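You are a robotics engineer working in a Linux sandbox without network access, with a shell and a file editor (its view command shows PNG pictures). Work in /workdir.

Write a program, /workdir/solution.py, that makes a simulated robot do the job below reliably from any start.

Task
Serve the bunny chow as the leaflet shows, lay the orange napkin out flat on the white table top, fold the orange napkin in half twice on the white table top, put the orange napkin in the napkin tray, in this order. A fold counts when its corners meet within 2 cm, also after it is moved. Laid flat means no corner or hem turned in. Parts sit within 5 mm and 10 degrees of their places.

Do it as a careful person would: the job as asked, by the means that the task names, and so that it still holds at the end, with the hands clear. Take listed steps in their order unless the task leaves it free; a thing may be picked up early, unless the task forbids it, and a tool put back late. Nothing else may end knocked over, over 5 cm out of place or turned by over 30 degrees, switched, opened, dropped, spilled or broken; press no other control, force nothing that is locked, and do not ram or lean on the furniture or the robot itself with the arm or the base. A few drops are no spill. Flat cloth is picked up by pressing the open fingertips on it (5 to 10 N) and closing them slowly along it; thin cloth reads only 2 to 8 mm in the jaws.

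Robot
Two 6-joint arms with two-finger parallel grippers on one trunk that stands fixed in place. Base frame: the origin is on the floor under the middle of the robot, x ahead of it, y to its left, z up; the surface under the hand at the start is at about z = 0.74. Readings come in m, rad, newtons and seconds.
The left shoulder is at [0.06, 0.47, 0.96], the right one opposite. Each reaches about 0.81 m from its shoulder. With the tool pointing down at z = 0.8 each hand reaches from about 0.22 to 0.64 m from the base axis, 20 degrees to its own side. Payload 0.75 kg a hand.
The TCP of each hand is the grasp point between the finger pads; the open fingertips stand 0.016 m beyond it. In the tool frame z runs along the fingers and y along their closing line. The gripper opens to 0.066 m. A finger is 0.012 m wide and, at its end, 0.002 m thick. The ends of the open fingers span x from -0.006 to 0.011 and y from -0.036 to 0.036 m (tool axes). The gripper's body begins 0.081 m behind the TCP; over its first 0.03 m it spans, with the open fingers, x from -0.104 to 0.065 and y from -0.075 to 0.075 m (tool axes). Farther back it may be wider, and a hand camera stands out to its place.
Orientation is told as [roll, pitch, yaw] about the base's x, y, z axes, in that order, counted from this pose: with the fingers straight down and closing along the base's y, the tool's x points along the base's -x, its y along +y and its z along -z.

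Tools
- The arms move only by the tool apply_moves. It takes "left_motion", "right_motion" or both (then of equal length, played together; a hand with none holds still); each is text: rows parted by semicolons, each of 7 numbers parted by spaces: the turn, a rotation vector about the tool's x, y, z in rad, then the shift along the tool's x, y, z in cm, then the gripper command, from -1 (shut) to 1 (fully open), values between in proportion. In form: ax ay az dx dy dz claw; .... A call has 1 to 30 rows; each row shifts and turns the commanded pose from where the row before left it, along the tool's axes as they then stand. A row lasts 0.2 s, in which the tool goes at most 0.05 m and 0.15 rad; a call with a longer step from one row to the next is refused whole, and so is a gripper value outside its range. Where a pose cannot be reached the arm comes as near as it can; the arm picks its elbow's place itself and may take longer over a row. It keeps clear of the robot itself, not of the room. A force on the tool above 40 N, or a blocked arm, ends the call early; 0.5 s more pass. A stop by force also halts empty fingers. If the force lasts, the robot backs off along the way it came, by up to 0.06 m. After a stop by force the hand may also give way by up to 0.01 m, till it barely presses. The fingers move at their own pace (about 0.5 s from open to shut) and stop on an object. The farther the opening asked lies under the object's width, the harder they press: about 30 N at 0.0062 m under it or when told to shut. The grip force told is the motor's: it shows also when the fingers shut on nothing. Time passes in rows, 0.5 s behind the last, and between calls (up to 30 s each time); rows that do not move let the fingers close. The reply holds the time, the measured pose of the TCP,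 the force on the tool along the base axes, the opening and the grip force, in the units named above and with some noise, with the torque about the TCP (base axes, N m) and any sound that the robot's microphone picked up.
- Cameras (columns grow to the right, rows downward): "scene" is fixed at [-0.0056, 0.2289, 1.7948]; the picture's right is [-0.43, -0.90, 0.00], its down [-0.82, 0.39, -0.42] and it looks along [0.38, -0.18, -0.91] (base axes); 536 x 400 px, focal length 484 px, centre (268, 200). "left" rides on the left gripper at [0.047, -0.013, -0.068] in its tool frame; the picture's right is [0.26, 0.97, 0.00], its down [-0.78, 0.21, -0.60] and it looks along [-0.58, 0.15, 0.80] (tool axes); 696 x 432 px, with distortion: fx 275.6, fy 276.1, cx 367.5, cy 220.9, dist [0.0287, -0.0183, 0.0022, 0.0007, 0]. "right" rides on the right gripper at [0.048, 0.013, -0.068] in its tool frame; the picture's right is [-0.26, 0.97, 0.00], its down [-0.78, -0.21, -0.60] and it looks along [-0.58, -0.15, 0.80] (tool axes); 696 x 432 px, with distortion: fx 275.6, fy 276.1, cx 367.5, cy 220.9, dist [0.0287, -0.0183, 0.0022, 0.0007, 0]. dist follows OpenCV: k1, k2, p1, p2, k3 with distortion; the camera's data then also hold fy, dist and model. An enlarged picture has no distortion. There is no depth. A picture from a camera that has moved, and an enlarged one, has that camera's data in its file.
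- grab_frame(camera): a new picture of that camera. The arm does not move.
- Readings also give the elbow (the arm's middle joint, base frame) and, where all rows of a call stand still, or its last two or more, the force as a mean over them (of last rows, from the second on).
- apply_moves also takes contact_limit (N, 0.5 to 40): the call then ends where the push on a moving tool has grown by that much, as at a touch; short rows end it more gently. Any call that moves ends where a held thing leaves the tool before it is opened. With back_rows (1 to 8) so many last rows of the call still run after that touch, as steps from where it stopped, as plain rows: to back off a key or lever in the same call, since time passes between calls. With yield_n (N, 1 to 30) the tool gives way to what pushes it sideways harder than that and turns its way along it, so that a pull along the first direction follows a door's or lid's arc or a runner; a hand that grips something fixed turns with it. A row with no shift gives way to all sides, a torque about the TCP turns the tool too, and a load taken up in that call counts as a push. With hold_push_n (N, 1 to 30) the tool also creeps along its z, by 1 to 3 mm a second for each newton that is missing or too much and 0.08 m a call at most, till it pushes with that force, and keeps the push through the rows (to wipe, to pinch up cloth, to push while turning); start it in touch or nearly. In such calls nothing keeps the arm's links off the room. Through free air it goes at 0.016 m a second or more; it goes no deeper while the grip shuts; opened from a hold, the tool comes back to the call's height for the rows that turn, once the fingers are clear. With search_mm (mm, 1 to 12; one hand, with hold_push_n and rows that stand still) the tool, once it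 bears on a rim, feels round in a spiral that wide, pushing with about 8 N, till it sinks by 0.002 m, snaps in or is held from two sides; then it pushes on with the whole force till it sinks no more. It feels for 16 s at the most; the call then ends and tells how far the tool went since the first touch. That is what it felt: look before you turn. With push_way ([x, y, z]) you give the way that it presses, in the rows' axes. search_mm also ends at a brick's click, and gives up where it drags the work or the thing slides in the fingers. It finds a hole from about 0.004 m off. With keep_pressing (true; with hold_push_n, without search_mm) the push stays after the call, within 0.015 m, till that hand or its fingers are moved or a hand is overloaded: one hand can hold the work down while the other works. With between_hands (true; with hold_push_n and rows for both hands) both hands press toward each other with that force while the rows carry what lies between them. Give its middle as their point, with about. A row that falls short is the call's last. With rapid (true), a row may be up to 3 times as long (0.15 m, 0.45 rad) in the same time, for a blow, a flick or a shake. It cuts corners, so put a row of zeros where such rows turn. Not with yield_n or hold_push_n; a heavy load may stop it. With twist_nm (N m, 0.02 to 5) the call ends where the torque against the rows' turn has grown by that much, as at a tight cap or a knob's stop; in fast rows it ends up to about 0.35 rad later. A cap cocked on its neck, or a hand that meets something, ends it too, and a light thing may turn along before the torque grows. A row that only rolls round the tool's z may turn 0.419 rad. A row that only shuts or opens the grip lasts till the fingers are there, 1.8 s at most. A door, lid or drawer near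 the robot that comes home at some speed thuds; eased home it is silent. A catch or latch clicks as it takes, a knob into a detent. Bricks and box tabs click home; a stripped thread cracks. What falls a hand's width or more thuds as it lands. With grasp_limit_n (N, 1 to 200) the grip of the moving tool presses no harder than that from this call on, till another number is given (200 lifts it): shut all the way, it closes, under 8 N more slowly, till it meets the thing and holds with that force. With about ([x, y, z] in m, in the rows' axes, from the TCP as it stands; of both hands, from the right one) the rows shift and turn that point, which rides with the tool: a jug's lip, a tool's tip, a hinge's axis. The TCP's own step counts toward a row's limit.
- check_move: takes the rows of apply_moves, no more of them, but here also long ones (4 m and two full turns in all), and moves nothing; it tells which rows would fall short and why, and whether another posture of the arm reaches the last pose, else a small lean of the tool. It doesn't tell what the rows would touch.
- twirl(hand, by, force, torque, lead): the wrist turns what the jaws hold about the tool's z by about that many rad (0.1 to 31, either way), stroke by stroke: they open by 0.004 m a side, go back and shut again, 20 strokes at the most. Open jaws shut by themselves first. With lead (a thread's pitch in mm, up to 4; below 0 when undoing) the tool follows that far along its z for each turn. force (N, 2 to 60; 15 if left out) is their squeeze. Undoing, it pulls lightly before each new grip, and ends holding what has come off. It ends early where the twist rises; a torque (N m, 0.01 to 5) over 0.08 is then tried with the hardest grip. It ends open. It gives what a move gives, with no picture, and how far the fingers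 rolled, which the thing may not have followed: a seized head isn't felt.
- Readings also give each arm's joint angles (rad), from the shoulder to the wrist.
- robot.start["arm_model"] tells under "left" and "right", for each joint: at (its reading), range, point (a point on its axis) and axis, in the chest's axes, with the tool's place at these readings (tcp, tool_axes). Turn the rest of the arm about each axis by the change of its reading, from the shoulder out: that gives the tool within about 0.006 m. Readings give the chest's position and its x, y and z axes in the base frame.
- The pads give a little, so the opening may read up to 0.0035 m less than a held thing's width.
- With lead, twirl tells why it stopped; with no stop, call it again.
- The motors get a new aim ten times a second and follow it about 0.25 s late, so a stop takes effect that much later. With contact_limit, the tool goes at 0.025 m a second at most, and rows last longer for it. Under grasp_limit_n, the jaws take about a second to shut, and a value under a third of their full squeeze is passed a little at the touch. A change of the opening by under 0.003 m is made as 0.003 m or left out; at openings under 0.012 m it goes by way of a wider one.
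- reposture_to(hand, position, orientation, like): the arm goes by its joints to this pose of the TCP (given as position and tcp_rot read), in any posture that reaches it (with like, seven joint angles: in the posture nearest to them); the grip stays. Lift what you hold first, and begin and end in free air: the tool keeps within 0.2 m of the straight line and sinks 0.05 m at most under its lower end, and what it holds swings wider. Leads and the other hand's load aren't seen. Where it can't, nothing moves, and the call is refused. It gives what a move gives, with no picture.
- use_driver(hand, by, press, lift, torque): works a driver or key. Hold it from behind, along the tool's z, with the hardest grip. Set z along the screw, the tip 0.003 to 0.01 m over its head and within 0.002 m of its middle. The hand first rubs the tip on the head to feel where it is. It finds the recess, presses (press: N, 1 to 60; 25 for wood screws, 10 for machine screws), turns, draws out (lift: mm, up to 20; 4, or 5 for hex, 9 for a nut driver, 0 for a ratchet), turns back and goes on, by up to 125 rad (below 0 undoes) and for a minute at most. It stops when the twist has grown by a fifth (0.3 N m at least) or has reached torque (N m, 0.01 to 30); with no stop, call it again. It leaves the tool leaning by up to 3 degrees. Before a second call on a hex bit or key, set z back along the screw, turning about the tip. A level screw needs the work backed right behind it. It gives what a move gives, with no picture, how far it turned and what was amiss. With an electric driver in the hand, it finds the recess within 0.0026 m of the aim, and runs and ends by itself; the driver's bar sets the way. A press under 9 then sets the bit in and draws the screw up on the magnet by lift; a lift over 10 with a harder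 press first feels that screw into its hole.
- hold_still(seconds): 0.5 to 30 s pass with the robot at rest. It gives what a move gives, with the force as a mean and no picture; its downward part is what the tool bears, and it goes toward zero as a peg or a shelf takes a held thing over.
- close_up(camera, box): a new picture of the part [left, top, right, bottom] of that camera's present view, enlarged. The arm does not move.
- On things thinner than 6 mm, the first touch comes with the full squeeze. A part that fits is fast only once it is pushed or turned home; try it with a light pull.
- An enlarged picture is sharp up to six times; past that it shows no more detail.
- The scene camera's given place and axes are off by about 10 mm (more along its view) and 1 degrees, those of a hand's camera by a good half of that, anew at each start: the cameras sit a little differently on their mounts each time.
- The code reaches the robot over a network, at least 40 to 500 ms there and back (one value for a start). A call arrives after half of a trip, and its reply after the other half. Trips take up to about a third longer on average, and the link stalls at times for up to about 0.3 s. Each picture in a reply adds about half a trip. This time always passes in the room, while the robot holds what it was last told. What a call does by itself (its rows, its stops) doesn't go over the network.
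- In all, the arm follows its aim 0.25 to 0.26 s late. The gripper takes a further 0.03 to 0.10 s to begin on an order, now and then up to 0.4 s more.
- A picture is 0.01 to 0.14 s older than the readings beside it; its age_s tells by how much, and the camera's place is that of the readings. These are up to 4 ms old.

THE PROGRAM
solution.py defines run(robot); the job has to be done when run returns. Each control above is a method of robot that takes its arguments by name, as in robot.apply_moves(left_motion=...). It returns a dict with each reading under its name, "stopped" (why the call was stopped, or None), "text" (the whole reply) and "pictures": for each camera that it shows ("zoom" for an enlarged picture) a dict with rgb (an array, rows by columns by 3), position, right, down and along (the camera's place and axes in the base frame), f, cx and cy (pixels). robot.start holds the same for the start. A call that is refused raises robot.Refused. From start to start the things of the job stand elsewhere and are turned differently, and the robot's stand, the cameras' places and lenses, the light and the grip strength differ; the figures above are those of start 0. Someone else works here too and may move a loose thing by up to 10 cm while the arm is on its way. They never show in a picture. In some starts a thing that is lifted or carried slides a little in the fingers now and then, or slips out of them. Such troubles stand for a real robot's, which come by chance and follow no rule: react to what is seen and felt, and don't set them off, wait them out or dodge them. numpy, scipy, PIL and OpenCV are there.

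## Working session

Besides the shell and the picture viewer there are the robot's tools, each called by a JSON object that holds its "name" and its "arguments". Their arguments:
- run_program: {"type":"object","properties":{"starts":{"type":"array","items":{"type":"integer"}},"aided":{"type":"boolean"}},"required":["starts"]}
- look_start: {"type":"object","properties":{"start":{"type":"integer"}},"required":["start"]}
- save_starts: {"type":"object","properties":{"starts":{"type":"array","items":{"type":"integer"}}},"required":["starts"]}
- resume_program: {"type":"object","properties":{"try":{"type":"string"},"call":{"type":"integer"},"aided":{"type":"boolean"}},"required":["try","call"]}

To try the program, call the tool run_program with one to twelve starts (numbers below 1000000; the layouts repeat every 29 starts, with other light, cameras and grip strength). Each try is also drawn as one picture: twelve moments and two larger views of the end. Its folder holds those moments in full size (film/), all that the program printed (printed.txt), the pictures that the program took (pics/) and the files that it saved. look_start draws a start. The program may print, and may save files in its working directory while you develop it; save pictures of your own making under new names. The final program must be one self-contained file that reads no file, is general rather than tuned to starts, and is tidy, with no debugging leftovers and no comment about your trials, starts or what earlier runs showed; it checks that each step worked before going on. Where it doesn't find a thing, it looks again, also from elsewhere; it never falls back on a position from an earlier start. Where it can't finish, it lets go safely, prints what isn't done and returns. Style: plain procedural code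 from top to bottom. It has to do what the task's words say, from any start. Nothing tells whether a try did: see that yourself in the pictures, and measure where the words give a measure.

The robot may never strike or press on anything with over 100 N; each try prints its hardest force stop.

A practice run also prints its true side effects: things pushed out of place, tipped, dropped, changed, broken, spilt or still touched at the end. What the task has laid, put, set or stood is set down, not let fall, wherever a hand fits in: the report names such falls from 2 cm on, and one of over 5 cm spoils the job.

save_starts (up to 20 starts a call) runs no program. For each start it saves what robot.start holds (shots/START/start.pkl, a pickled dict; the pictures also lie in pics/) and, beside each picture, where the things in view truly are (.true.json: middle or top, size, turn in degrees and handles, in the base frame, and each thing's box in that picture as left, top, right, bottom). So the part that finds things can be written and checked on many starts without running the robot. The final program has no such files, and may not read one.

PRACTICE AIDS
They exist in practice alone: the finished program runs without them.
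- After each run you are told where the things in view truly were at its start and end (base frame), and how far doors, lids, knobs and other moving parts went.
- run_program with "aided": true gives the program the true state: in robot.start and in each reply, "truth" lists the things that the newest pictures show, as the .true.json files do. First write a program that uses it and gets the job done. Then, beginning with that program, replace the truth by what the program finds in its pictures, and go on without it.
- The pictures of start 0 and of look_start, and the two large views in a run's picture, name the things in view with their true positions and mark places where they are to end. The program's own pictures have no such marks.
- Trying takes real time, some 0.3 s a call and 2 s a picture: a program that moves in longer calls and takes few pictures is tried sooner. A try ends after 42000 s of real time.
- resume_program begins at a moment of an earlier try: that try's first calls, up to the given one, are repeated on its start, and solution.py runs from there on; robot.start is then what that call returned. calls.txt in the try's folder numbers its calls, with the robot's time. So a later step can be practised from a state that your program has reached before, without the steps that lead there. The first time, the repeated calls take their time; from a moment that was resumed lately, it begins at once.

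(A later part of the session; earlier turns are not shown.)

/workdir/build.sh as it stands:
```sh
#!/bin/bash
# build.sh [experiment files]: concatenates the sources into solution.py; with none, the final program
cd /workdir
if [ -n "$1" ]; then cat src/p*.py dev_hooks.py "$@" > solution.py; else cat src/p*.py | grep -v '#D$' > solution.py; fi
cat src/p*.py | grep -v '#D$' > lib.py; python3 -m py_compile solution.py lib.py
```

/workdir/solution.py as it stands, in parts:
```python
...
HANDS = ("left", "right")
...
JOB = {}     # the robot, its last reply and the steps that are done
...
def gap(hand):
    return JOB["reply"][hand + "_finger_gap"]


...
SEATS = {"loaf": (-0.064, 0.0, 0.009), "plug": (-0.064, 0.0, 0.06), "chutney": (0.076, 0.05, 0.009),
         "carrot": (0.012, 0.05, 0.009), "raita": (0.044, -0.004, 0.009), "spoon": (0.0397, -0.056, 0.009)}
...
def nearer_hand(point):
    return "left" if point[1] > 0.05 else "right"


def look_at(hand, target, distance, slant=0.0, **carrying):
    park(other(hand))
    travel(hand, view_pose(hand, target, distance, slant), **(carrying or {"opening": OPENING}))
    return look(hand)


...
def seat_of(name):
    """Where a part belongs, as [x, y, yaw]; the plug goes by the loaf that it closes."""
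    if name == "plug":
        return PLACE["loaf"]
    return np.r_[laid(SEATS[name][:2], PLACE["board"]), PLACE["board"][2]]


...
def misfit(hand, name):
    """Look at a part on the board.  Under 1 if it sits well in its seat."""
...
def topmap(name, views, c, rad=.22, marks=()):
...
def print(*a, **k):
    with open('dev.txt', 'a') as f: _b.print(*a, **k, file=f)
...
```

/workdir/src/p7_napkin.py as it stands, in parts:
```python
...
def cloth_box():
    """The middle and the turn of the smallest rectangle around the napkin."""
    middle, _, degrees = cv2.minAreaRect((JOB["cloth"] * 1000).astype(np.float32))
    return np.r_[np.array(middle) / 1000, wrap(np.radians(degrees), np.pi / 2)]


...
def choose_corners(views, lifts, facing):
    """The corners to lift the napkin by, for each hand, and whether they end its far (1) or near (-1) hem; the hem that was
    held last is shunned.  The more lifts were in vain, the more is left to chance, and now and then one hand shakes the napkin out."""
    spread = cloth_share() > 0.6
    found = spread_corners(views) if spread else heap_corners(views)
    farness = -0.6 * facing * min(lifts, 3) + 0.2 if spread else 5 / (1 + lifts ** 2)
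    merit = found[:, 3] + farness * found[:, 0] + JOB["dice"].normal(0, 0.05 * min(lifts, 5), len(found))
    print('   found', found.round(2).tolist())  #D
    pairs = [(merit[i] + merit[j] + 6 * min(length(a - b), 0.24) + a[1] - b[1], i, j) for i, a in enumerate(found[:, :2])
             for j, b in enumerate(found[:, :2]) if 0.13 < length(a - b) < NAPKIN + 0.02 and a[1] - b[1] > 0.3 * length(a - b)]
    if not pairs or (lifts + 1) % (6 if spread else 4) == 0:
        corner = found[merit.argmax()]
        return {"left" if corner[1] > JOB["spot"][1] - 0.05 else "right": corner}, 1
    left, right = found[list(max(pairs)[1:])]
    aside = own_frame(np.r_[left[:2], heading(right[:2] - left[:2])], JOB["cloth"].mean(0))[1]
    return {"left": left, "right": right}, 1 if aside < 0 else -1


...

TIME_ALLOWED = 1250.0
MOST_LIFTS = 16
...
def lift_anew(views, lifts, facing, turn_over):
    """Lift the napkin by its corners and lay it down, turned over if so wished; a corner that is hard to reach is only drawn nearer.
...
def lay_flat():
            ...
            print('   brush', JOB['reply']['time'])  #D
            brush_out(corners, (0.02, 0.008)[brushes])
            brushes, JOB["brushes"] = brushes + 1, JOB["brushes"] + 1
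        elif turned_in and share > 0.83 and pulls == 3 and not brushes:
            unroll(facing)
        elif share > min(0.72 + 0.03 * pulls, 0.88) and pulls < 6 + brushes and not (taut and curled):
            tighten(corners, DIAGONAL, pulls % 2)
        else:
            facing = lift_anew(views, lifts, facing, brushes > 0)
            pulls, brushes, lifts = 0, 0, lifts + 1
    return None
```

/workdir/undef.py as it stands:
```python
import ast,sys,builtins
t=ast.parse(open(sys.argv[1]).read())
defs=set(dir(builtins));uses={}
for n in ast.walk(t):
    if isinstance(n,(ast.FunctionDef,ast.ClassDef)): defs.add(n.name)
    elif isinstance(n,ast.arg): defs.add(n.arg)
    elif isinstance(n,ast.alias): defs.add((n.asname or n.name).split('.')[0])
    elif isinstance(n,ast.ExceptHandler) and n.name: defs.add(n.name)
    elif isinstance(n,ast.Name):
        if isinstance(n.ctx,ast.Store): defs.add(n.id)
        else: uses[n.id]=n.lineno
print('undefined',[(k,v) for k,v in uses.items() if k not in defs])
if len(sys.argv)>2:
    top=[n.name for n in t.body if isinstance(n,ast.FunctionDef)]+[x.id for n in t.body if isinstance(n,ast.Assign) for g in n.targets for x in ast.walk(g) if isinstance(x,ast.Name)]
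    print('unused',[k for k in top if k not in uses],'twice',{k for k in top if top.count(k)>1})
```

```bash
cd /workdir && sed -n 330,543p src/p5_serve.py; cat src/p6_board.py
```

```text
                      tip + tool @ (hold[0] + shift), tool @ hold[1], np.r_[0.004 - 0.003 * closing, 0.015 + 0.05 * closing],
                      reaches=(16, 10, 6, 4, 3))
            for shift in ([0, 0, 0], [0, 0, 0.007], [0.005, 0, 0], [-0.005, 0, 0])]
    fit = max(fits, key=lambda fit: fit["met"] * (1.15 if fit is fits[0] else 1))
    print('   held', name, fit['met'], round(fit['share'], 2), ((tool.T @ (fit["origin"] - tip) - hold[0]) * 1e3).round(1), np.degrees(spin_of(tool.T @ fit['axes'] @ hold[1].T)).round(1))  #D
    return (tool.T @ (fit["origin"] - tip), tool.T @ fit["axes"]) if fit["share"] > 0.45 and fit["met"] > 20 else hold


def held_body(view, name, hold):
    tip, tool = view["tool"]
    return [(name, tip + tool @ hold[0], tool @ hold[1])]


def load_of(name, hold):
    """What travel() has to know of a held part."""
    points = np.vstack([at_height(loop[::4], z) for rings in BODIES[name] for loop, z in rings])
    return dict(load=hold[0] + points @ hold[1].T, skip=[name], pace=0.025)


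def has_lost(hand, name, grasp):
    """True if the part has left the fingers; it is then thought to lie under them."""
    if gap(hand) > grasp[6] / 2:
        return False
    print('   LOST', name, where(hand))  #D
    PLACE[name] = np.r_[where(hand)[:2], PLACE[name][2]]
    glide({hand: raised(where(hand), 0.03)})
    renew_aim(hand)
    look_for(name)
    return True


def wiggle(hand):
    """Circle the fingertips from the wrist, so that a part that rests on the rim of its seat slips in."""
    pose, steps = ARM[hand]["goal"], np.arange(1, 19)
    arm = attitude(pose)[:, 2] * (WRIST + TIP[2])
    swings = [spin(at_height(size * way(angle), 0.0)) for size, angle in zip(np.interp(steps, [0, 9, 16, 18], [0.012, 0.028, 0.028, 0]), steps * 0.85)]
    play({hand: [np.r_[make_pose(hand, pose[:3] + swing @ arm - arm, swing @ attitude(pose)), 0.0] for swing in swings]})


def see_board_past(hand, name, hold):
    """Measure the board, looking past the part in the hand."""
    for aside in (0.12, -0.12, 0.0):
        view = look_at(hand, PLACE["board"][:2] + [0, aside], 0.28, **load_of(name, hold))
        held = held_body(view, name, hold)
        fit = measure(view, "board", 0.0, held) or measure(view, "board", 0.14, held)
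        if fit:
            return fit
    return None


def aim_at_seat(name, hand, grasp, hold):
    """Carry the held part over its seat and aim it by sight.  Gives the pose in which it
    will sit, its turn there and how it lies in the hand, or None if it is lost on the way."""
    seen = None
    for _ in range(3):
        yaw, roll = seat_choices(name)[seat_costs(hand, name, grasp[None])[0].argmin()]
        planned = pose_for(hand, hold, seat_of(name) + [0, 0, yaw], SEATS[name][2], roll)
        travel(hand, raised(planned, 0.035 if name == "plug" else 0.05), **load_of(name, hold))
        if has_lost(hand, name, grasp):
            return None
        view = look(hand)
        hold = see_held(view, name, hold, grasp[6])
        seen = measure(view, "board", 0.0, held_body(view, name, hold)) or seen
        if name == "plug":
            seen = measure(view, "loaf", 0.0, held_body(view, name, hold)) or seen
        pose = pose_for(hand, hold, seat_of(name) + [0, 0, yaw], SEATS[name][2], roll)
        print('   aim', ((pose - planned) * 1e3).round(1), seen and (seen['met'], round(float(seen['share']), 2))); aim_truth(view, name, hold)  #D
        if not seen:
            seen = see_board_past(hand, name, hold)
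        elif length(pose[:2] - planned[:2]) < 0.015:
            break
    # The fingertips stay above the rim of the seat.
    pose[2] = max(pose[2], TABLE + (SEATS["loaf"][2] + SIZE["loaf"][3] + 0.005 if name == "plug" else BOARD_TOP))
    return pose, yaw, hold


def went_in(name, hand, grasp, hold, pose):
    """Ease the held part into its seat.  False if it is felt or seen to catch on the rim."""
    for height in (0.006, 0.0015):
        creep({hand: raised(pose, height)})
    if name != "plug":
        press([hand], 3.0, 0.007)
        print('   pressed', ((where(hand) - pose) * 1e3).round(1)[:3], round(push_felt(hand), 1), end='')  #D
        wiggle(hand)
    print('   end', ((where(hand) - pose) * 1e3).round(1)[:3], round(push_felt(hand), 1))  #D
    high = where(hand)[2] - pose[2]
    if name == "spoon":
        return creep({hand: raised(where(hand), 0.002)})
    if name in DISHES:
        return high < 0.0035
    if name == "loaf":
        creep({hand: raised(pose, high + 0.001)})
    origin, axes = see_held(look(hand), name, hold, grasp[6])
    seat_truth(name)  #D
    return high < 0.006 and length(spin_of(axes @ hold[1].T)[:2]) < 0.07


def put_in_seat(name, hand, grasp, hold):
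    """Set the held part down in its seat, aiming anew where it catches.  False if it is lost on the way."""
    for tries_left in (2, 1, 0):
        aim = aim_at_seat(name, hand, grasp, hold)
        if aim is None:
            return False
        pose, yaw, hold = aim
        lower({hand: pose}, [0.028, 0.02, 0.012])
        trim([hand], 0.0007)
        if has_lost(hand, name, grasp):
            return False
        if went_in(name, hand, grasp, hold, pose) or not tries_left:
            break
        glide({hand: raised(pose, 0.03)}, pace=0.012)
    LEVEL[name], PLACE[name] = SEATS[name][2], seat_of(name) + [0, 0, yaw]
    let_go(hand, grasp[6] + 0.012 * (name == "plug"))
    return True


def put_aside(name, hand, grasp, hold, place):
    pose = pose_for(hand, hold, place, 0.0)
    travel(hand, raised(pose, 0.03), **load_of(name, hold))
    if not has_lost(hand, name, grasp):
        lower({hand: pose}, [0.012, 0.002])
        press([hand], 2.0, 0.01)
        PLACE[name] = place
        let_go(hand, grasp[6])


def misfit(hand, name):
    """Look at a part on the board.  Under 1 if it sits well in its seat."""
    set_opening([hand], OPENING)
    for distance in (0.0, 0.2, 0.27):
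        view = look_at(hand, seat_of(name), distance) if distance else look(hand)
        base = measure(view, "board", distance / 5)
        if name == "plug":
            base = measure(view, "loaf", 0.0)
            PLACE[name][:2] = PLACE["loaf"][:2]
        fit = measure(view, name, 0.0, tilt=0.008 if name == "plug" else 0.15)
        if base and fit:
            turned = wrap(PLACE[name][2] - seat_of(name)[2], PERIOD.get(name, 1e-9))
            high = (fit["origin"][2] - base["origin"][2] - SEATS[name][2]) * (name != "plug")
            print('   seen', (own_frame(seat_of(name), PLACE[name]) * 1e3).round(1), 'yaw %.1f high %.1f tilt %.1f share %.2f' % (np.degrees(turned), high * 1e3, np.degrees(np.arccos(fit['axes'][2, 2])), fit['share']), distance)  #D
            aside, lean = length(PLACE[name][:2] - seat_of(name)[:2]), length(fit["axes"][:2, 2])
            if name == "spoon":
                return max(aside / 0.007, abs(turned) / 0.12, high / 0.005, lean / 0.13)
            return max(aside / 0.0035, abs(turned) / 0.1, high / 0.0028, lean / 0.055)
    look_for(name)
    return 9.0


def nudge_spoon():
    """Press the shut fingertips into the bowl of the spoon that lies askew in its seat, and draw it to the middle of its hollow."""
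    angles, plans = combinations([-0.3, -0.15, 0.0, 0.15, 0.3], np.arange(-0.6, 0.61, 0.15), np.arange(12) * np.pi / 6), []
    for hand in HANDS:
        poses = unwound(hand, np.c_[np.tile(at_height(laid(BOWL_MIDDLE, seat_of("spoon")), TABLE + 0.02), (len(angles), 1)), angles])
        cost = awkwardness(hand, poses, np.full(len(poses), 0.01), ["board", "spoon"]) + 3 * np.abs(angles[:, :2]).sum(1)
        plans.append((cost.min(), hand, poses[cost.argmin()]))
    cost, hand, pose = min(plans, key=lambda plan: plan[0])
    park(other(hand))
    travel(hand, backed(pose, 0.07), OPENING)
    error = misfit(hand, "spoon")
    print('   nudge', hand, round(cost, 1), pose.round(2), round(error, 2))  #D
    if cost > 100 or not 0.45 < error < 3:
        return error
    start, end = (np.r_[laid(BOWL_MIDDLE, place), pose[2:]] for place in (PLACE["spoon"], seat_of("spoon")))
    lead = np.clip(end - start, -0.007, 0.007)
    start, end = start + lead / 2, end + 1.5 * lead
    glide({hand: raised(start, 0.045)}, pace=0.008, opening=0.0)
    lower({hand: start}, [0.025, 0.012, 0.003])
    press([hand], 3.0, 0.005)
    st('   nudged', [hand])  #D
    glide({hand: raised(end, 0.003)}, pace=0.003, fine=True)
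    wiggle(hand)
    st('   nudged', [hand])  #D
    creep({hand: raised(end, 0.02)})
    glide({hand: backed(end, 0.07)}, pace=0.012, fine=True)
    renew_aim(hand)
    return misfit(hand, "spoon")


def sits(hand, name, tolerance):
    """True if the part that was put down at its seat is seen to sit there; the spoon is helped in."""
    LEVEL[name] = SEATS[name][2]
    error = misfit(hand, name)
    seat_truth(name)  #D
    for _ in range(6):
        if name == "spoon" and 0.65 < error < 3:
            error = nudge_spoon()
            seat_truth(name)  #D
    return error < tolerance


def serve(name):
    """Bring one part to its seat.  True once it is seen to sit there."""
    puts, moved = 0, [name]
    for _ in range(12):
        if name not in PLACE and not look_for(name):
            return False
        part, (cost, hand, grasp, place) = name, plan_step(name)
        neighbours = [thing for thing in SEATS if thing in PLACE and thing not in moved + JOB["done"]]
        if cost > 100 and neighbours:
            part = min(neighbours, key=lambda thing: length(PLACE[thing][:2] - PLACE[name][:2]))
            moved.append(part)
            cost, hand, grasp, place = plan_relay(part)
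        if cost > 100:
            return False
        hold = pick_up(part, hand, grasp)
        if hold and place is not None:
            put_aside(part, hand, grasp, hold, place)
        elif hold:
            put_in_seat(name, hand, grasp, hold)
        if name in on_board() and length(PLACE[name][:2] - seat_of(name)[:2]) < 0.02:
            puts += 1
            if sits(hand, name, 1.0 if puts < 3 else 1.8):
                return True
    return False


# ---------------------------------------------------------------- making room for the napkin

NAPKIN = 0.298


def napkin_spot():
    """The middle of the place where the napkin is to be spread: before the leaflet, beside the tray."""
    farthest = PLACE["leaflet"][0] if "leaflet" in PLACE else JOB["edge"] + 0.41
    x = min(max(JOB["edge"] + 0.185, 0.42), farthest - 0.185)
    return np.array([max(x, 0.365), min(0.03, outline("tray")[:, 1].min() - 0.19)])


def see_board():
    """Measure the board, looking farther around where it has been moved."""
    hand = nearer_hand(PLACE["board"])
    for distance, reach in ((0.3, 0.04), (0.36, 0.14)):
        view = look_at(hand, PLACE["board"], distance)
        if measure(view, "board", 0.0) or measure(view, "board", reach):
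            return True
    return False


def push_poses(hand, sign):
    """Leaning poses with both fingertips at the side of the board from which it is pushed to the left (1) or right (-1)."""
    yaw = PLACE["board"][2]
    push = sign * np.pi / 2 + wrap(yaw - sign * np.pi / 2, np.pi / 2)
    touch = PLACE["board"][:2] - SIZE["board"][int(abs(np.cos(push - yaw)) < 0.7)] * way(push)
    return unwound(hand, [[*touch, TABLE + 0.007, 0.0, -lean * np.cos(flip), push + flip]
                          for lean in np.arange(0.2, 1.05, 0.1) for flip in (0.0, np.pi)])


def slide_board(target):
    """Push the board, with what is on it, sideways to this point.  True once it is seen there."""
    for _ in range(8):
        if not see_board():
            return False
        ahead, aside = np.clip(target[:2] - PLACE["board"][:2], -0.06, 0.06)
        print('   slide', PLACE['board'], target)  #D
        if abs(aside) < 0.012:
            return True
        sign, plans = np.sign(aside), []
        before = np.array([0, -0.014 * sign, 0, 0, 0, 0])
        after = np.array([np.clip(ahead, -0.2 * abs(aside), 0.2 * abs(aside)), aside, 0, 0, 0, 0])
        for hand in HANDS:
            poses = push_poses(hand, sign)
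            cost = (awkwardness(hand, poses, np.full(len(poses), OPENING), ["board", "heap"]) + np.abs(poses[:, 4])
                    + strain(hand, poses + before) + strain(hand, poses + after))
            plans.append((cost.min(), hand, cost.argmin()))
        cost, hand, choice = min(plans)
        if cost > 100:
            return False
        planned = push_poses(hand, sign)[choice]
        print('   push', hand, planned, cost)  #D
        park(other(hand))
        travel(hand, raised(planned + before, 0.06), OPENING)
        measure(look(hand), "board", 0.14)
        pose = push_poses(hand, sign)[choice]
        if length(pose[:2] - planned[:2]) < 0.015:
            lower({hand: pose + before}, [0.03, 0.012, 0.0])
            creep({hand: pose + after}, pace=0.005)
            creep({hand: raised(pose + after + before, 0.008)})
            glide({hand: raised(pose + after + before, 0.07)}, pace=0.012, fine=True)
            renew_aim(hand)
            settle("board", PLACE["board"] + after[:3])
    return False


def make_room():
    """Push the board to the right until the napkin has room beside it."""
    excess = outline("board")[:, 1].max() - (JOB["spot"][1] - 0.195)
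    return excess < 0.012 or slide_board(PLACE["board"][:2] - [0, excess])
```

```bash
cd /workdir && cp -r src src_bak_0220 && python3 - <<'E'
import re
p='src/p7_napkin.py';s=open(p).read()
s=s.replace("if not pairs or (lifts + 1) % (6 if spread else 4) == 0:","if not pairs or (lifts + 1) % (14 if spread else 7) == 0:")
s=s.replace("facing = lift_anew(views, lifts, facing, brushes > 0)","facing = lift_anew(views, lifts, facing, brushes > 0 or (curled and share > 0.83 and lifts % 3 == 0 < lifts))")
s=s.replace("TIME_ALLOWED = 1250.0","TIME_ALLOWED = 2500.0")
open(p,'w').write(s)
E
grep -n "def look_at" -A22 src/p*.py | cut -d- -f3- | head -40; grep -n "def travel" -A28 src/p*.py | cut -d- -f3-
cat > e85.py <<'E'
def nap(tag=''): print(tag,'t',round(JOB['reply']['time']))
def stack(tag,d=None): print(tag)
def rel(tag=''): pass
def ends(tag): pass
def seat_truth(n): pass
def aim_truth(*a): pass
def judge(reaches,yaw): print('LIFTED seen',(reaches*1e3).round().astype(int).tolist(),[gap(h) for h in HANDS],[round(JOB['reply'][h+'_grasp_force']) for h in HANDS])
def report(layers,views,excess,unfilled,hump):
    JOB['tag']=None
    print('CHECK',layers,'excess',(excess*1e3).round(),'unfilled %.3f hump %.0f'%(unfilled,hump*1e3),'t',round(JOB['reply']['time']))
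    topmap('L%d'%layers,views[1:],cloth_box()[:2])
_dn=do_napkin
def do_napkin():
    _dn()
    try:
        for name in SEATS:
            hand=nearer_hand(seat_of(name));look_at(hand,seat_of(name),0.2)
            print('FINAL',name,round(misfit(hand,name),2))
    except Exception as e: print('FINAL failed',repr(e))
E
./build.sh ex.py e85.py && python3 undef.py solution.py; grep -n '#D$' src/p*.py | grep -o "[a-z_]*(" | sort | uniq -c | sort -rn | head -40 | tr '\n' ' '
```

```text
src/p4_room.py:100:def look_at(hand, target, distance, slant=0.0, **carrying):
    park(other(hand))
    travel(hand, view_pose(hand, target, distance, slant), **(carrying or {"opening": OPENING}))
    return look(hand)


# ---------------------------------------------------------------- touching down

def push_felt(hand):
    return JOB["reply"][hand + "_wrist_force"][2] - ARM[hand]["idle"]


def lower(poses, heights):
    """Come down to these poses through these heights, noting at the first what force is felt in free air."""
    for step, height in enumerate(heights):
        creep({hand: raised(pose, height) for hand, pose in poses.items()}, pace=0.012)
        if not step:
            for hand in poses:
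                ARM[hand]["idle"] = JOB["reply"][hand + "_wrist_force"][2]


def press(hands, force, deepest=0.004):
    """Lean the shoulders on until the hands push down with this force, or have sunk that far below their goals."""
src/p4_room.py:59:def travel(hand, goal, opening=None, load=None, skip=(), pace=0.03):
    """Go to a pose over whatever lies between; load holds points of what the hand carries."""
    start = ARM[hand]["goal"]
    points = np.vstack([hand_points(OPENING if load is None else gap(hand)), [[0, 0, 0]] if load is None else load])
    best = (-1.0, None)
    for height, pull in combinations(max(start[2], goal[2]) + np.arange(0, 0.15, 0.015), [0.0, 0.1]):
        first, last = np.r_[start[:2], height, start[3:]], np.r_[goal[:2], height, goal[3:]]
        middle = (first + last) / 2
        middle[0] = max(middle[0] - pull, min(middle[0], 0.32))
        route = np.vstack([np.linspace(first, middle, 12)[1:], np.linspace(middle, last, 12)[:-1]])
        room = clearance(raised(route, -SAG), points, skip).min()
        if room > best[0] + 0.003:
            best = (room, [first, middle, last, goal] if pull else [first, last, goal])
        if room > 0.028:
            break
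    return glide({hand: best[1]}, pace, opening)


def park(hand):
    if length(ARM[hand]["goal"] - rest_pose(hand)) > 0.01:
        travel(hand, rest_pose(hand))
        renew_aim(hand)


def view_pose(hand, target, distance, slant=0.0):
    """A clear pose from which the hand's camera looks down on this point: as steeply as it can, or with this slant from its own side."""
    target = at_height(target, TABLE)
    yaw = 0.0 if slant else bearing(hand, target) / 2
    angles = combinations(np.array([-0.3, 0.0, 0.3]) - SIDE[hand] * slant, np.arange(-0.7, 0.55, 0.1), yaw + np.arange(-1.2, 1.3, 0.3))
undefined []
     40 print(      37 round(      35 (      10 gap(       8 where(       8 stack(       6 checkpoint(       5 nap(       4 topmap(       4 degrees(       3 seat_truth(       3 push_felt(       2 st(       2 rel(       2 own_frame(       2 ends(       2 cloth_box(       1 wrap(       1 way(       1 tolist(       1 str(       1 spin_of(       1 side_lengths(       1 seat_of(       1 say(       1 report(       1 min(       1 max(       1 judge(       1 items(       1 get(       1 format_exc(       1 folded_place(       1 float(       1 cloth_share(       1 backed(       1 astype(       1 arccos(       1 aim_truth( 
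```

{"name": "run_program", "arguments": {"starts": [154,155,156,157,158,159,160,161,162,163,164,165]}}

```text
start 154: the program ran to its end; ended at 2813 s after 1607 calls; force stops 0; side effects: none; picture: runs/202_start154/film.png
truly, at the start (base frame, m): serving board middle [0.245, -0.292, 0.748], turned -82.0 degrees; curry-filled loaf middle [0.466, -0.352, 0.77], turned 116.0 degrees; bread plug middle [0.443, -0.255, 0.752], turned 169.0 degrees; sambal spoon middle [0.468, -0.148, 0.746], turned 15.0 degrees; carrot sambal dish middle [0.403, -0.448, 0.756], turned 95.0 degrees; chutney dish middle [0.485, -0.489, 0.756], turned 12.0 degrees; raita dish middle [0.353, -0.537, 0.756], turned -30.0 degrees; orange napkin middle [0.353, 0.073, 0.758], its own corners [[0.319, 0.087, 0.741], [0.363, -0.029, 0.757], [0.4, -0.047, 0.741], [0.4, 0.174, 0.741]], 33% lying open; white table top top [0.456, -0.06, 0.74], turned -90.0 degrees; tray top [0.358, 0.328, 0.745], turned -99.0 degrees; leaflet middle [0.644, -0.21, 0.873], turned -90.0 degrees; napkin tray middle [0.358, 0.328, 0.754], turned -99.0 degrees
truly, at the end (base frame, m): serving board middle [0.273, -0.285, 0.748], turned -83.0 degrees; curry-filled loaf middle [0.267, -0.223, 0.779], turned 97.0 degrees; bread plug middle [0.269, -0.221, 0.812], turned 97.0 degrees; sambal spoon middle [0.221, -0.331, 0.755], turned -83.0 degrees; carrot sambal dish middle [0.324, -0.291, 0.765], turned 73.0 degrees; chutney dish middle [0.333, -0.355, 0.765], turned -71.0 degrees; raita dish middle [0.275, -0.33, 0.765], turned -113.0 degrees; orange napkin middle [0.352, 0.322, 0.748], its own corners [[0.272, 0.262, 0.751], [0.274, 0.265, 0.759], [0.277, 0.262, 0.746],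 [0.278, 0.262, 0.747]], 26% lying open; white table top top [0.456, -0.06, 0.74], turned -90.0 degrees; tray top [0.358, 0.328, 0.745], turned -99.0 degrees; napkin tray middle [0.358, 0.328, 0.754], turned -99.0 degrees

start 155: the program ran to its end; ended at 2711 s after 1568 calls; force stops 0; side effects: none; picture: runs/202_start155/film.png
truly, at the start (base frame, m): serving board middle [0.356, -0.125, 0.748], turned -90.0 degrees; curry-filled loaf middle [0.563, -0.215, 0.77], turned -137.0 degrees; bread plug middle [0.518, 0.036, 0.752], turned -1.0 degrees; sambal spoon middle [0.586, -0.041, 0.746], turned 81.0 degrees; carrot sambal dish middle [0.31, -0.29, 0.756], turned 14.0 degrees; chutney dish middle [0.358, -0.397, 0.756], turned -140.0 degrees; raita dish middle [0.531, -0.35, 0.756], turned 39.0 degrees; orange napkin middle [0.47, 0.251, 0.757], its own corners [[0.455, 0.267, 0.741], [0.415, 0.215, 0.755], [0.449, 0.127, 0.741], [0.553, 0.3, 0.74]], 30% lying open; tray top [0.493, 0.509, 0.745], turned -93.0 degrees; leaflet middle [0.747, -0.194, 0.873], turned -95.0 degrees; napkin tray middle [0.493, 0.509, 0.754], turned -93.0 degrees
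truly, at the end (base frame, m): serving board middle [0.35, -0.124, 0.748], turned -90.0 degrees; curry-filled loaf middle [0.351, -0.062, 0.779], turned 90.0 degrees; bread plug middle [0.352, -0.063, 0.812], turned -90.0 degrees; sambal spoon middle [0.293, -0.165, 0.755], turned -89.0 degrees; carrot sambal dish middle [0.399, -0.136, 0.765], turned -31.0 degrees; chutney dish middle [0.399, -0.2, 0.765], turned 125.0 degrees; raita dish middle [0.346, -0.169, 0.765], turned 84.0 degrees; orange napkin middle [0.487, 0.502, 0.749], its own corners [[0.422, 0.425, 0.748], [0.427, 0.425, 0.751], [0.414, 0.435, 0.754], [0.42, 0.442, 0.751]], 27% lying open; white table top top [0.556, 0.09, 0.74], turned -90.0 degrees; tray top [0.493, 0.509, 0.745], turned -93.0 degrees; napkin tray middle [0.493, 0.509, 0.754], turned -93.0 degrees

start 156: the program ran to its end; ended at 1131 s after 777 calls; force stops 0; side effects: none; picture: runs/202_start156/film.png
truly, at the start (base frame, m): serving board middle [0.331, -0.171, 0.748], turned -87.0 degrees; curry-filled loaf middle [0.585, -0.171, 0.77], turned 12.0 degrees; bread plug middle [0.614, -0.348, 0.752], turned -130.0 degrees; sambal spoon middle [0.515, -0.032, 0.746], turned 78.0 degrees; carrot sambal dish middle [0.469, -0.132, 0.756], turned 95.0 degrees; chutney dish middle [0.464, -0.326, 0.756], turned -104.0 degrees; raita dish middle [0.425, -0.479, 0.756], turned -96.0 degrees; orange napkin middle [0.429, 0.175, 0.762], its own corners [[0.419, 0.213, 0.741], [0.424, 0.091, 0.744], [0.427, 0.04, 0.741], [0.511, 0.244, 0.744]], 28% lying open; white table top top [0.556, 0.04, 0.74], turned -90.0 degrees; tray top [0.355, 0.346, 0.745], turned -91.0 degrees; napkin tray middle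 [0.355, 0.346, 0.754], turned -91.0 degrees
truly, at the end (base frame, m): serving board middle [0.328, -0.168, 0.748], turned -88.0 degrees; curry-filled loaf middle [0.327, -0.105, 0.779], turned -88.0 degrees; bread plug middle [0.328, -0.104, 0.812], turned 92.0 degrees; sambal spoon middle [0.274, -0.208, 0.755], turned -88.0 degrees; carrot sambal dish middle [0.378, -0.179, 0.765], turned 126.0 degrees; chutney dish middle [0.38, -0.242, 0.765], turned 164.0 degrees; raita dish middle [0.325, -0.212, 0.765], turned -126.0 degrees; orange napkin middle [0.346, 0.341, 0.748], its own corners [[0.275, 0.272, 0.749], [0.276, 0.27, 0.746], [0.276, 0.275, 0.746], [0.284, 0.283, 0.765]], 27% lying open; white table top top [0.556, 0.04, 0.74], turned -90.0 degrees; tray top [0.355, 0.346, 0.745], turned -91.0 degrees; napkin tray middle [0.355, 0.346, 0.754], turned -91.0 degrees

start 157: the program ran to its end; ended at 2578 s after 1513 calls; force stops 0; side effects: none; picture: runs/202_start157/film.png
truly, at the start (base frame, m): serving board middle [0.354, -0.242, 0.748], turned -80.0 degrees; curry-filled loaf middle [0.327, -0.578, 0.77], turned -21.0 degrees; bread plug middle [0.589, -0.322, 0.752], turned -62.0 degrees; sambal spoon middle [0.563, -0.186, 0.746], turned -64.0 degrees; carrot sambal dish middle [0.591, -0.488, 0.756], turned -33.0 degrees; chutney dish middle [0.441, -0.539, 0.756], turned 61.0 degrees; raita dish middle [0.382, -0.466, 0.756], turned 83.0 degrees; orange napkin middle [0.511, 0.106, 0.76], its own corners [[0.49, 0.116, 0.74], [0.452, 0.057, 0.756], [0.509, -0.024, 0.741], [0.598, 0.18, 0.744]], 30% lying open; white table top top [0.556, -0.06, 0.74], turned -90.0 degrees; tray top [0.467, 0.298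, 0.745], turned -106.0 degrees; napkin tray middle [0.467, 0.298, 0.754], turned -106.0 degrees; leaflet middle [0.754, -0.232, 0.873], turned -89.0 degrees
truly, at the end (base frame, m): serving board middle [0.352, -0.24, 0.748], turned -79.0 degrees; curry-filled loaf middle [0.341, -0.177, 0.779], turned 101.0 degrees; bread plug middle [0.341, -0.175, 0.812], turned 102.0 degrees; sambal spoon middle [0.304, -0.291, 0.755], turned -80.0 degrees; carrot sambal dish middle [0.403, -0.242, 0.765], turned -112.0 degrees; chutney dish middle [0.416, -0.305, 0.765], turned -18.0 degrees; raita dish middle [0.356, -0.284, 0.765], turned -176.0 degrees; orange napkin middle [0.439, 0.002, 0.743], its own corners [[0.564, 0.138, 0.741], [0.308, 0.149, 0.747], [0.292, -0.134, 0.741], [0.57, -0.142, 0.741]], 87% lying open; white table top top [0.556, -0.06, 0.74], turned -90.0 degrees; tray top [0.467, 0.298, 0.745], turned -106.0 degrees; napkin tray middle [0.467, 0.298, 0.754], turned -106.0 degrees

start 158: the program ran to its end; ended at 2623 s after 1647 calls; force stops 0; side effects: none; picture: runs/202_start158/film.png
truly, at the start (base frame, m): serving board middle [0.319, -0.219, 0.748], turned -88.0 degrees; curry-filled loaf middle [0.512, -0.316, 0.77], turned -111.0 degrees; bread plug middle [0.318, -0.527, 0.752], turned -5.0 degrees; sambal spoon middle [0.523, -0.102, 0.746], turned -70.0 degrees; carrot sambal dish middle [0.562, -0.445, 0.756], turned 80.0 degrees; chutney dish middle [0.366, -0.397, 0.756], turned -163.0 degrees; raita dish middle [0.291, -0.387, 0.756], turned 123.0 degrees; orange napkin middle [0.392, 0.056, 0.756], its own corners [[0.351, 0.074, 0.74], [0.337, 0.007, 0.755], [0.47, -0.067, 0.741], [0.454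, 0.163, 0.743]], 35% lying open; white table top top [0.506, -0.01, 0.74], turned -90.0 degrees; tray top [0.331, 0.303, 0.745], turned -92.0 degrees; napkin tray middle [0.331, 0.303, 0.754], turned -92.0 degrees
truly, at the end (base frame, m): serving board middle [0.309, -0.217, 0.748], turned -89.0 degrees; curry-filled loaf middle [0.308, -0.153, 0.779], turned 90.0 degrees; bread plug middle [0.31, -0.154, 0.812], turned 90.0 degrees; sambal spoon middle [0.251, -0.256, 0.755], turned -92.0 degrees; carrot sambal dish middle [0.358, -0.229, 0.765], turned 65.0 degrees; chutney dish middle [0.359, -0.293, 0.765], turned 140.0 degrees; raita dish middle [0.304, -0.262, 0.765], turned 49.0 degrees; orange napkin middle [0.302, 0.04, 0.747], its own corners [[0.361, 0.194, 0.749], [0.291, 0.061, 0.74], [0.221, -0.104, 0.754], [0.396, 0.006, 0.741]], 46% lying open; white table top top [0.506, -0.01, 0.74], turned -90.0 degrees; tray top [0.331, 0.303, 0.745], turned -92.0 degrees; napkin tray middle [0.331, 0.303, 0.754], turned -92.0 degrees

start 159: the program ran to its end; ended at 2664 s after 1605 calls; force stops 2, the hardest at 53 N; side effects: none; picture: runs/202_start159/film.png
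truly, at the start (base frame, m): serving board middle [0.342, -0.11, 0.748], turned -89.0 degrees; curry-filled loaf middle [0.513, -0.287, 0.77], turned -31.0 degrees; bread plug middle [0.606, -0.083, 0.752], turned 174.0 degrees; sambal spoon middle [0.574, 0.01, 0.746], turned -164.0 degrees; carrot sambal dish middle [0.433, -0.435, 0.756], turned -149.0 degrees; chutney dish middle [0.612, -0.211, 0.756], turned -106.0 degrees; raita dish middle [0.633, -0.367, 0.756], turned -51.0 degrees; orange napkin middle [0.487, 0.172, 0.758], its own corners [[0.466, 0.178, 0.74], [0.434, 0.091, 0.757], [0.5, 0.05, 0.741], [0.572, 0.255, 0.741]], 31% lying open; white table top top [0.556, 0.04, 0.74], turned -90.0 degrees; tray top [0.516, 0.475, 0.745], turned -113.0 degrees
truly, at the end (base frame, m): serving board middle [0.357, -0.109, 0.748], turned -89.0 degrees; curry-filled loaf middle [0.356, -0.044, 0.779], turned 91.0 degrees; bread plug middle [0.357, -0.044, 0.812], turned -90.0 degrees; sambal spoon middle [0.303, -0.149, 0.755], turned -86.0 degrees; carrot sambal dish middle [0.406, -0.12, 0.765], turned -133.0 degrees; chutney dish middle [0.408, -0.184, 0.765], turned 180.0 degrees; raita dish middle [0.353, -0.153, 0.765], turned -51.0 degrees; orange napkin middle [0.31, 0.108, 0.748], its own corners [[0.248, -0.002, 0.745], [0.336, 0.118, 0.741], [0.279, 0.286, 0.755], [0.423, 0.073, 0.757]], 47% lying open; white table top top [0.556, 0.04, 0.74], turned -90.0 degrees; tray top [0.516, 0.475, 0.745], turned -113.0 degrees; napkin tray middle [0.516, 0.475, 0.754], turned -113.0 degrees

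start 160: the program ran to its end; ended at 2659 s after 1256 calls; force stops 0; side effects: none; picture: runs/202_start160/film.png
truly, at the start (base frame, m): serving board middle [0.242, -0.133, 0.748], turned -95.0 degrees; curry-filled loaf middle [0.384, -0.33, 0.77], turned 20.0 degrees; bread plug middle [0.472, -0.054, 0.752], turned 124.0 degrees; sambal spoon middle [0.485, -0.126, 0.746], turned -9.0 degrees; carrot sambal dish middle [0.313, 0.066, 0.756], turned -69.0 degrees; chutney dish middle [0.495, -0.273, 0.756], turned -47.0 degrees; raita dish middle [0.248, -0.334, 0.756], turned -85.0 degrees; orange napkin middle [0.367, 0.181, 0.759], its own corners [[0.347, 0.209, 0.74], [0.293, 0.14, 0.757], [0.372, 0.046, 0.741], [0.456, 0.261, 0.741]], 32% lying open; white table top top [0.456, 0.09, 0.74], turned -90.0 degrees; tray top [0.355, 0.514, 0.745], turned -108.0 degrees; leaflet middle [0.669, -0.075, 0.873], turned -89.0 degrees; napkin tray middle [0.355, 0.514, 0.754], turned -108.0 degrees
truly, at the end (base frame, m): serving board middle [0.284, -0.134, 0.748], turned -96.0 degrees; curry-filled loaf middle [0.291, -0.071, 0.779], turned 84.0 degrees; bread plug middle [0.291, -0.072, 0.812], turned 85.0 degrees; sambal spoon middle [0.223, -0.17, 0.755], turned -96.0 degrees; carrot sambal dish middle [0.332, -0.151, 0.765], turned -91.0 degrees; chutney dish middle [0.326, -0.214, 0.765], turned -143.0 degrees; raita dish middle [0.276, -0.178, 0.765], turned -78.0 degrees; orange napkin middle [0.398, 0.048, 0.744], its own corners [[0.537, 0.173, 0.741], [0.518, -0.099, 0.753], [0.278, -0.023, 0.775], [0.298, 0.141, 0.742]], 75% lying open; white table top top [0.456, 0.09, 0.74], turned -90.0 degrees; tray top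 [0.355, 0.514, 0.745], turned -108.0 degrees; napkin tray middle [0.355, 0.514, 0.754], turned -108.0 degrees

start 161: the program ran to its end; ended at 1626 s after 924 calls; force stops 0; side effects: none; picture: runs/202_start161/film.png
truly, at the start (base frame, m): serving board middle [0.306, -0.004, 0.748], turned -95.0 degrees; curry-filled loaf middle [0.479, -0.139, 0.77], turned -100.0 degrees; bread plug middle [0.512, -0.319, 0.752], turned 84.0 degrees; sambal spoon middle [0.482, 0.077, 0.746], turned -4.0 degrees; carrot sambal dish middle [0.502, -0.044, 0.756], turned -60.0 degrees; chutney dish middle [0.465, -0.227, 0.756], turned -73.0 degrees; raita dish middle [0.368, -0.362, 0.756], turned -10.0 degrees; orange napkin middle [0.424, 0.262, 0.755], its own corners [[0.404, 0.288, 0.741], [0.349, 0.258, 0.758], [0.358, 0.135, 0.741], [0.538, 0.26, 0.741]], 38% lying open; white table top top [0.506, 0.14, 0.74], turned -90.0 degrees; tray top [0.321, 0.474, 0.745], turned -82.0 degrees; napkin tray middle [0.321, 0.474, 0.754], turned -82.0 degrees; leaflet middle [0.691, -0.014, 0.873], turned -82.0 degrees
truly, at the end (base frame, m): serving board middle [0.306, 0.0, 0.748], turned -97.0 degrees; curry-filled loaf middle [0.312, 0.062, 0.779], turned -97.0 degrees; bread plug middle [0.311, 0.061, 0.812], turned -97.0 degrees; sambal spoon middle [0.245, -0.027, 0.758], turned -94.0 degrees; carrot sambal dish middle [0.354, -0.018, 0.765], turned -51.0 degrees; chutney dish middle [0.345, -0.081, 0.765], turned -170.0 degrees; raita dish middle [0.296, -0.043, 0.765], turned -1.0 degrees; orange napkin middle [0.316, 0.46, 0.747], its own corners [[0.255, 0.383, 0.757], [0.259, 0.382, 0.746], [0.259, 0.379, 0.747], [0.258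, 0.383, 0.747]], 26% lying open; white table top top [0.506, 0.14, 0.74], turned -90.0 degrees; tray top [0.321, 0.474, 0.745], turned -82.0 degrees; napkin tray middle [0.321, 0.474, 0.754], turned -82.0 degrees

start 162: the program ran to its end; ended at 2628 s after 1506 calls; force stops 1, the hardest at 48 N; side effects: none; picture: runs/202_start162/film.png
truly, at the start (base frame, m): serving board middle [0.361, -0.017, 0.748], turned 90.0 degrees; curry-filled loaf middle [0.445, -0.208, 0.77], turned 52.0 degrees; bread plug middle [0.318, -0.29, 0.752], turned -1.0 degrees; sambal spoon middle [0.532, -0.007, 0.746], turned 149.0 degrees; carrot sambal dish middle [0.295, -0.205, 0.756], turned 80.0 degrees; chutney dish middle [0.512, -0.327, 0.756], turned -153.0 degrees; raita dish middle [0.363, -0.391, 0.756], turned -60.0 degrees; orange napkin middle [0.511, 0.235, 0.759], its own corners [[0.482, 0.253, 0.741], [0.525, 0.139, 0.752], [0.536, 0.112, 0.741], [0.575, 0.315, 0.741]], 28% lying open; white table top top [0.556, 0.09, 0.74], turned -90.0 degrees; tray top [0.432, 0.474, 0.745], turned -102.0 degrees; leaflet middle [0.734, -0.087, 0.873], turned -95.0 degrees
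truly, at the end (base frame, m): serving board middle [0.357, -0.026, 0.748], turned 92.0 degrees; curry-filled loaf middle [0.357, -0.089, 0.779], turned 92.0 degrees; bread plug middle [0.358, -0.087, 0.812], turned -88.0 degrees; sambal spoon middle [0.413, 0.014, 0.755], turned 90.0 degrees; carrot sambal dish middle [0.306, -0.016, 0.765], turned -159.0 degrees; chutney dish middle [0.305, 0.048, 0.765], turned -166.0 degrees; raita dish middle [0.359, 0.018, 0.765], turned 90.0 degrees; orange napkin middle [0.398, 0.131, 0.745], its own corners [[0.274, 0.253, 0.744], [0.541, 0.2, 0.753], [0.453, 0.02, 0.762], [0.263, 0.086, 0.742]], 57% lying open; white table top top [0.556, 0.09, 0.74], turned -90.0 degrees; tray top [0.432, 0.474, 0.745], turned -102.0 degrees; napkin tray middle [0.432, 0.474, 0.754], turned -102.0 degrees

start 163: the program ran to its end; ended at 3272 s after 1915 calls; force stops 0; side effects: none; picture: runs/202_start163/film.png
truly, at the start (base frame, m): serving board middle [0.306, -0.125, 0.748], turned -90.0 degrees; curry-filled loaf middle [0.442, -0.175, 0.77], turned 12.0 degrees; bread plug middle [0.345, -0.348, 0.752], turned 112.0 degrees; sambal spoon middle [0.429, 0.043, 0.746], turned 166.0 degrees; carrot sambal dish middle [0.554, -0.131, 0.756], turned 107.0 degrees; chutney dish middle [0.519, -0.326, 0.756], turned -150.0 degrees; raita dish middle [0.436, -0.08, 0.756], turned -36.0 degrees; orange napkin middle [0.399, 0.205, 0.76], its own corners [[0.387, 0.225, 0.741], [0.353, 0.15, 0.753], [0.387, 0.083, 0.744], [0.484, 0.277, 0.741]], 28% lying open; white table top top [0.506, 0.09, 0.74], turned -90.0 degrees; tray top [0.313, 0.453, 0.745], turned -93.0 degrees; leaflet middle [0.717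, -0.097, 0.873], turned -91.0 degrees; napkin tray middle [0.313, 0.453, 0.754], turned -93.0 degrees
truly, at the end (base frame, m): serving board middle [0.315, -0.126, 0.748], turned -94.0 degrees; curry-filled loaf middle [0.32, -0.063, 0.779], turned -94.0 degrees; bread plug middle [0.322, -0.064, 0.812], turned -94.0 degrees; carrot sambal dish middle [0.364, -0.142, 0.765], turned 15.0 degrees; chutney dish middle [0.359, -0.205, 0.765], turned 115.0 degrees; raita dish middle [0.308, -0.17, 0.765], turned -26.0 degrees; orange napkin middle [0.384, 0.052, 0.745], its own corners [[0.452, -0.018, 0.741], [0.447, -0.018, 0.741], [0.413, -0.029, 0.752], [0.461, -0.01, 0.744]], 26% lying open; white table top top [0.506, 0.09, 0.74], turned -90.0 degrees; tray top [0.313, 0.453, 0.745], turned -93.0 degrees; napkin tray middle [0.313, 0.453, 0.754], turned -93.0 degrees

start 164: the program ran to its end; ended at 2666 s after 1414 calls; force stops 2, the hardest at 54 N; side effects: none; picture: runs/202_start164/film.png
truly, at the start (base frame, m): serving board middle [0.352, -0.203, 0.748], turned -100.0 degrees; curry-filled loaf middle [0.49, -0.406, 0.77], turned 177.0 degrees; bread plug middle [0.516, 0.005, 0.752], turned -99.0 degrees; sambal spoon middle [0.571, -0.149, 0.746], turned -145.0 degrees; carrot sambal dish middle [0.534, -0.28, 0.756], turned -168.0 degrees; chutney dish middle [0.592, -0.427, 0.756], turned 164.0 degrees; raita dish middle [0.342, -0.377, 0.756], turned 4.0 degrees; orange napkin middle [0.45, 0.182, 0.761], its own corners [[0.433, 0.206, 0.74], [0.396, 0.166, 0.756], [0.453, 0.049, 0.741], [0.541, 0.247, 0.742]], 29% lying open; white table top top [0.556, 0.04, 0.74], turned -90.0 degrees; tray top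 [0.45, 0.402, 0.745], turned -80.0 degrees; leaflet middle [0.753, -0.145, 0.873], turned -93.0 degrees
truly, at the end (base frame, m): serving board middle [0.361, -0.202, 0.748], turned -104.0 degrees; curry-filled loaf middle [0.376, -0.14, 0.779], turned 77.0 degrees; bread plug middle [0.378, -0.141, 0.812], turned 77.0 degrees; sambal spoon middle [0.297, -0.228, 0.755], turned -104.0 degrees; carrot sambal dish middle [0.407, -0.226, 0.765], turned 88.0 degrees; chutney dish middle [0.391, -0.288, 0.765], turned 90.0 degrees; raita dish middle [0.346, -0.244, 0.765], turned -70.0 degrees; orange napkin middle [0.457, 0.047, 0.742], its own corners [[0.298, -0.072, 0.744], [0.571, -0.114, 0.741], [0.612, 0.167, 0.741], [0.358, 0.181, 0.741]], 92% lying open; white table top top [0.556, 0.04, 0.74], turned -90.0 degrees; tray top [0.45, 0.402, 0.745], turned -80.0 degrees; napkin tray middle [0.45, 0.402, 0.754], turned -80.0 degrees

start 165: the program ran to its end; ended at 2261 s after 1316 calls; force stops 0; side effects: none; picture: runs/202_start165/film.png
truly, at the start (base frame, m): serving board middle [0.346, -0.206, 0.748], turned -93.0 degrees; curry-filled loaf middle [0.407, -0.476, 0.77], turned -152.0 degrees; bread plug middle [0.511, -0.2, 0.752], turned -160.0 degrees; sambal spoon middle [0.499, -0.035, 0.746], turned 99.0 degrees; carrot sambal dish middle [0.504, -0.295, 0.756], turned 165.0 degrees; chutney dish middle [0.453, -0.382, 0.756], turned -164.0 degrees; raita dish middle [0.263, -0.397, 0.756], turned 18.0 degrees; orange napkin middle [0.448, 0.127, 0.756], its own corners [[0.415, 0.139, 0.74], [0.391, 0.061, 0.769], [0.494, 0.002, 0.754], [0.508, 0.198, 0.742]], 31% lying open; white table top top [0.506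, 0.04, 0.74], turned -90.0 degrees; tray top [0.461, 0.447, 0.745], turned -60.0 degrees; leaflet middle [0.707, -0.164, 0.873], turned -89.0 degrees
truly, at the end (base frame, m): serving board middle [0.352, -0.21, 0.748], turned -99.0 degrees; curry-filled loaf middle [0.363, -0.148, 0.779], turned 81.0 degrees; bread plug middle [0.365, -0.149, 0.812], turned 81.0 degrees; sambal spoon middle [0.29, -0.243, 0.755], turned -100.0 degrees; carrot sambal dish middle [0.398, -0.229, 0.765], turned -157.0 degrees; chutney dish middle [0.389, -0.293, 0.765], turned 96.0 degrees; raita dish middle [0.34, -0.253, 0.765], turned -6.0 degrees; orange napkin middle [0.453, 0.445, 0.748], its own corners [[0.431, 0.348, 0.748], [0.431, 0.348, 0.747], [0.43, 0.348, 0.746], [0.43, 0.352, 0.746]], 27% lying open; white table top top [0.506, 0.04, 0.74], turned -90.0 degrees; tray top [0.459, 0.449, 0.745], turned -59.0 degrees; napkin tray middle [0.459, 0.449, 0.754], turned -59.0 degrees
```

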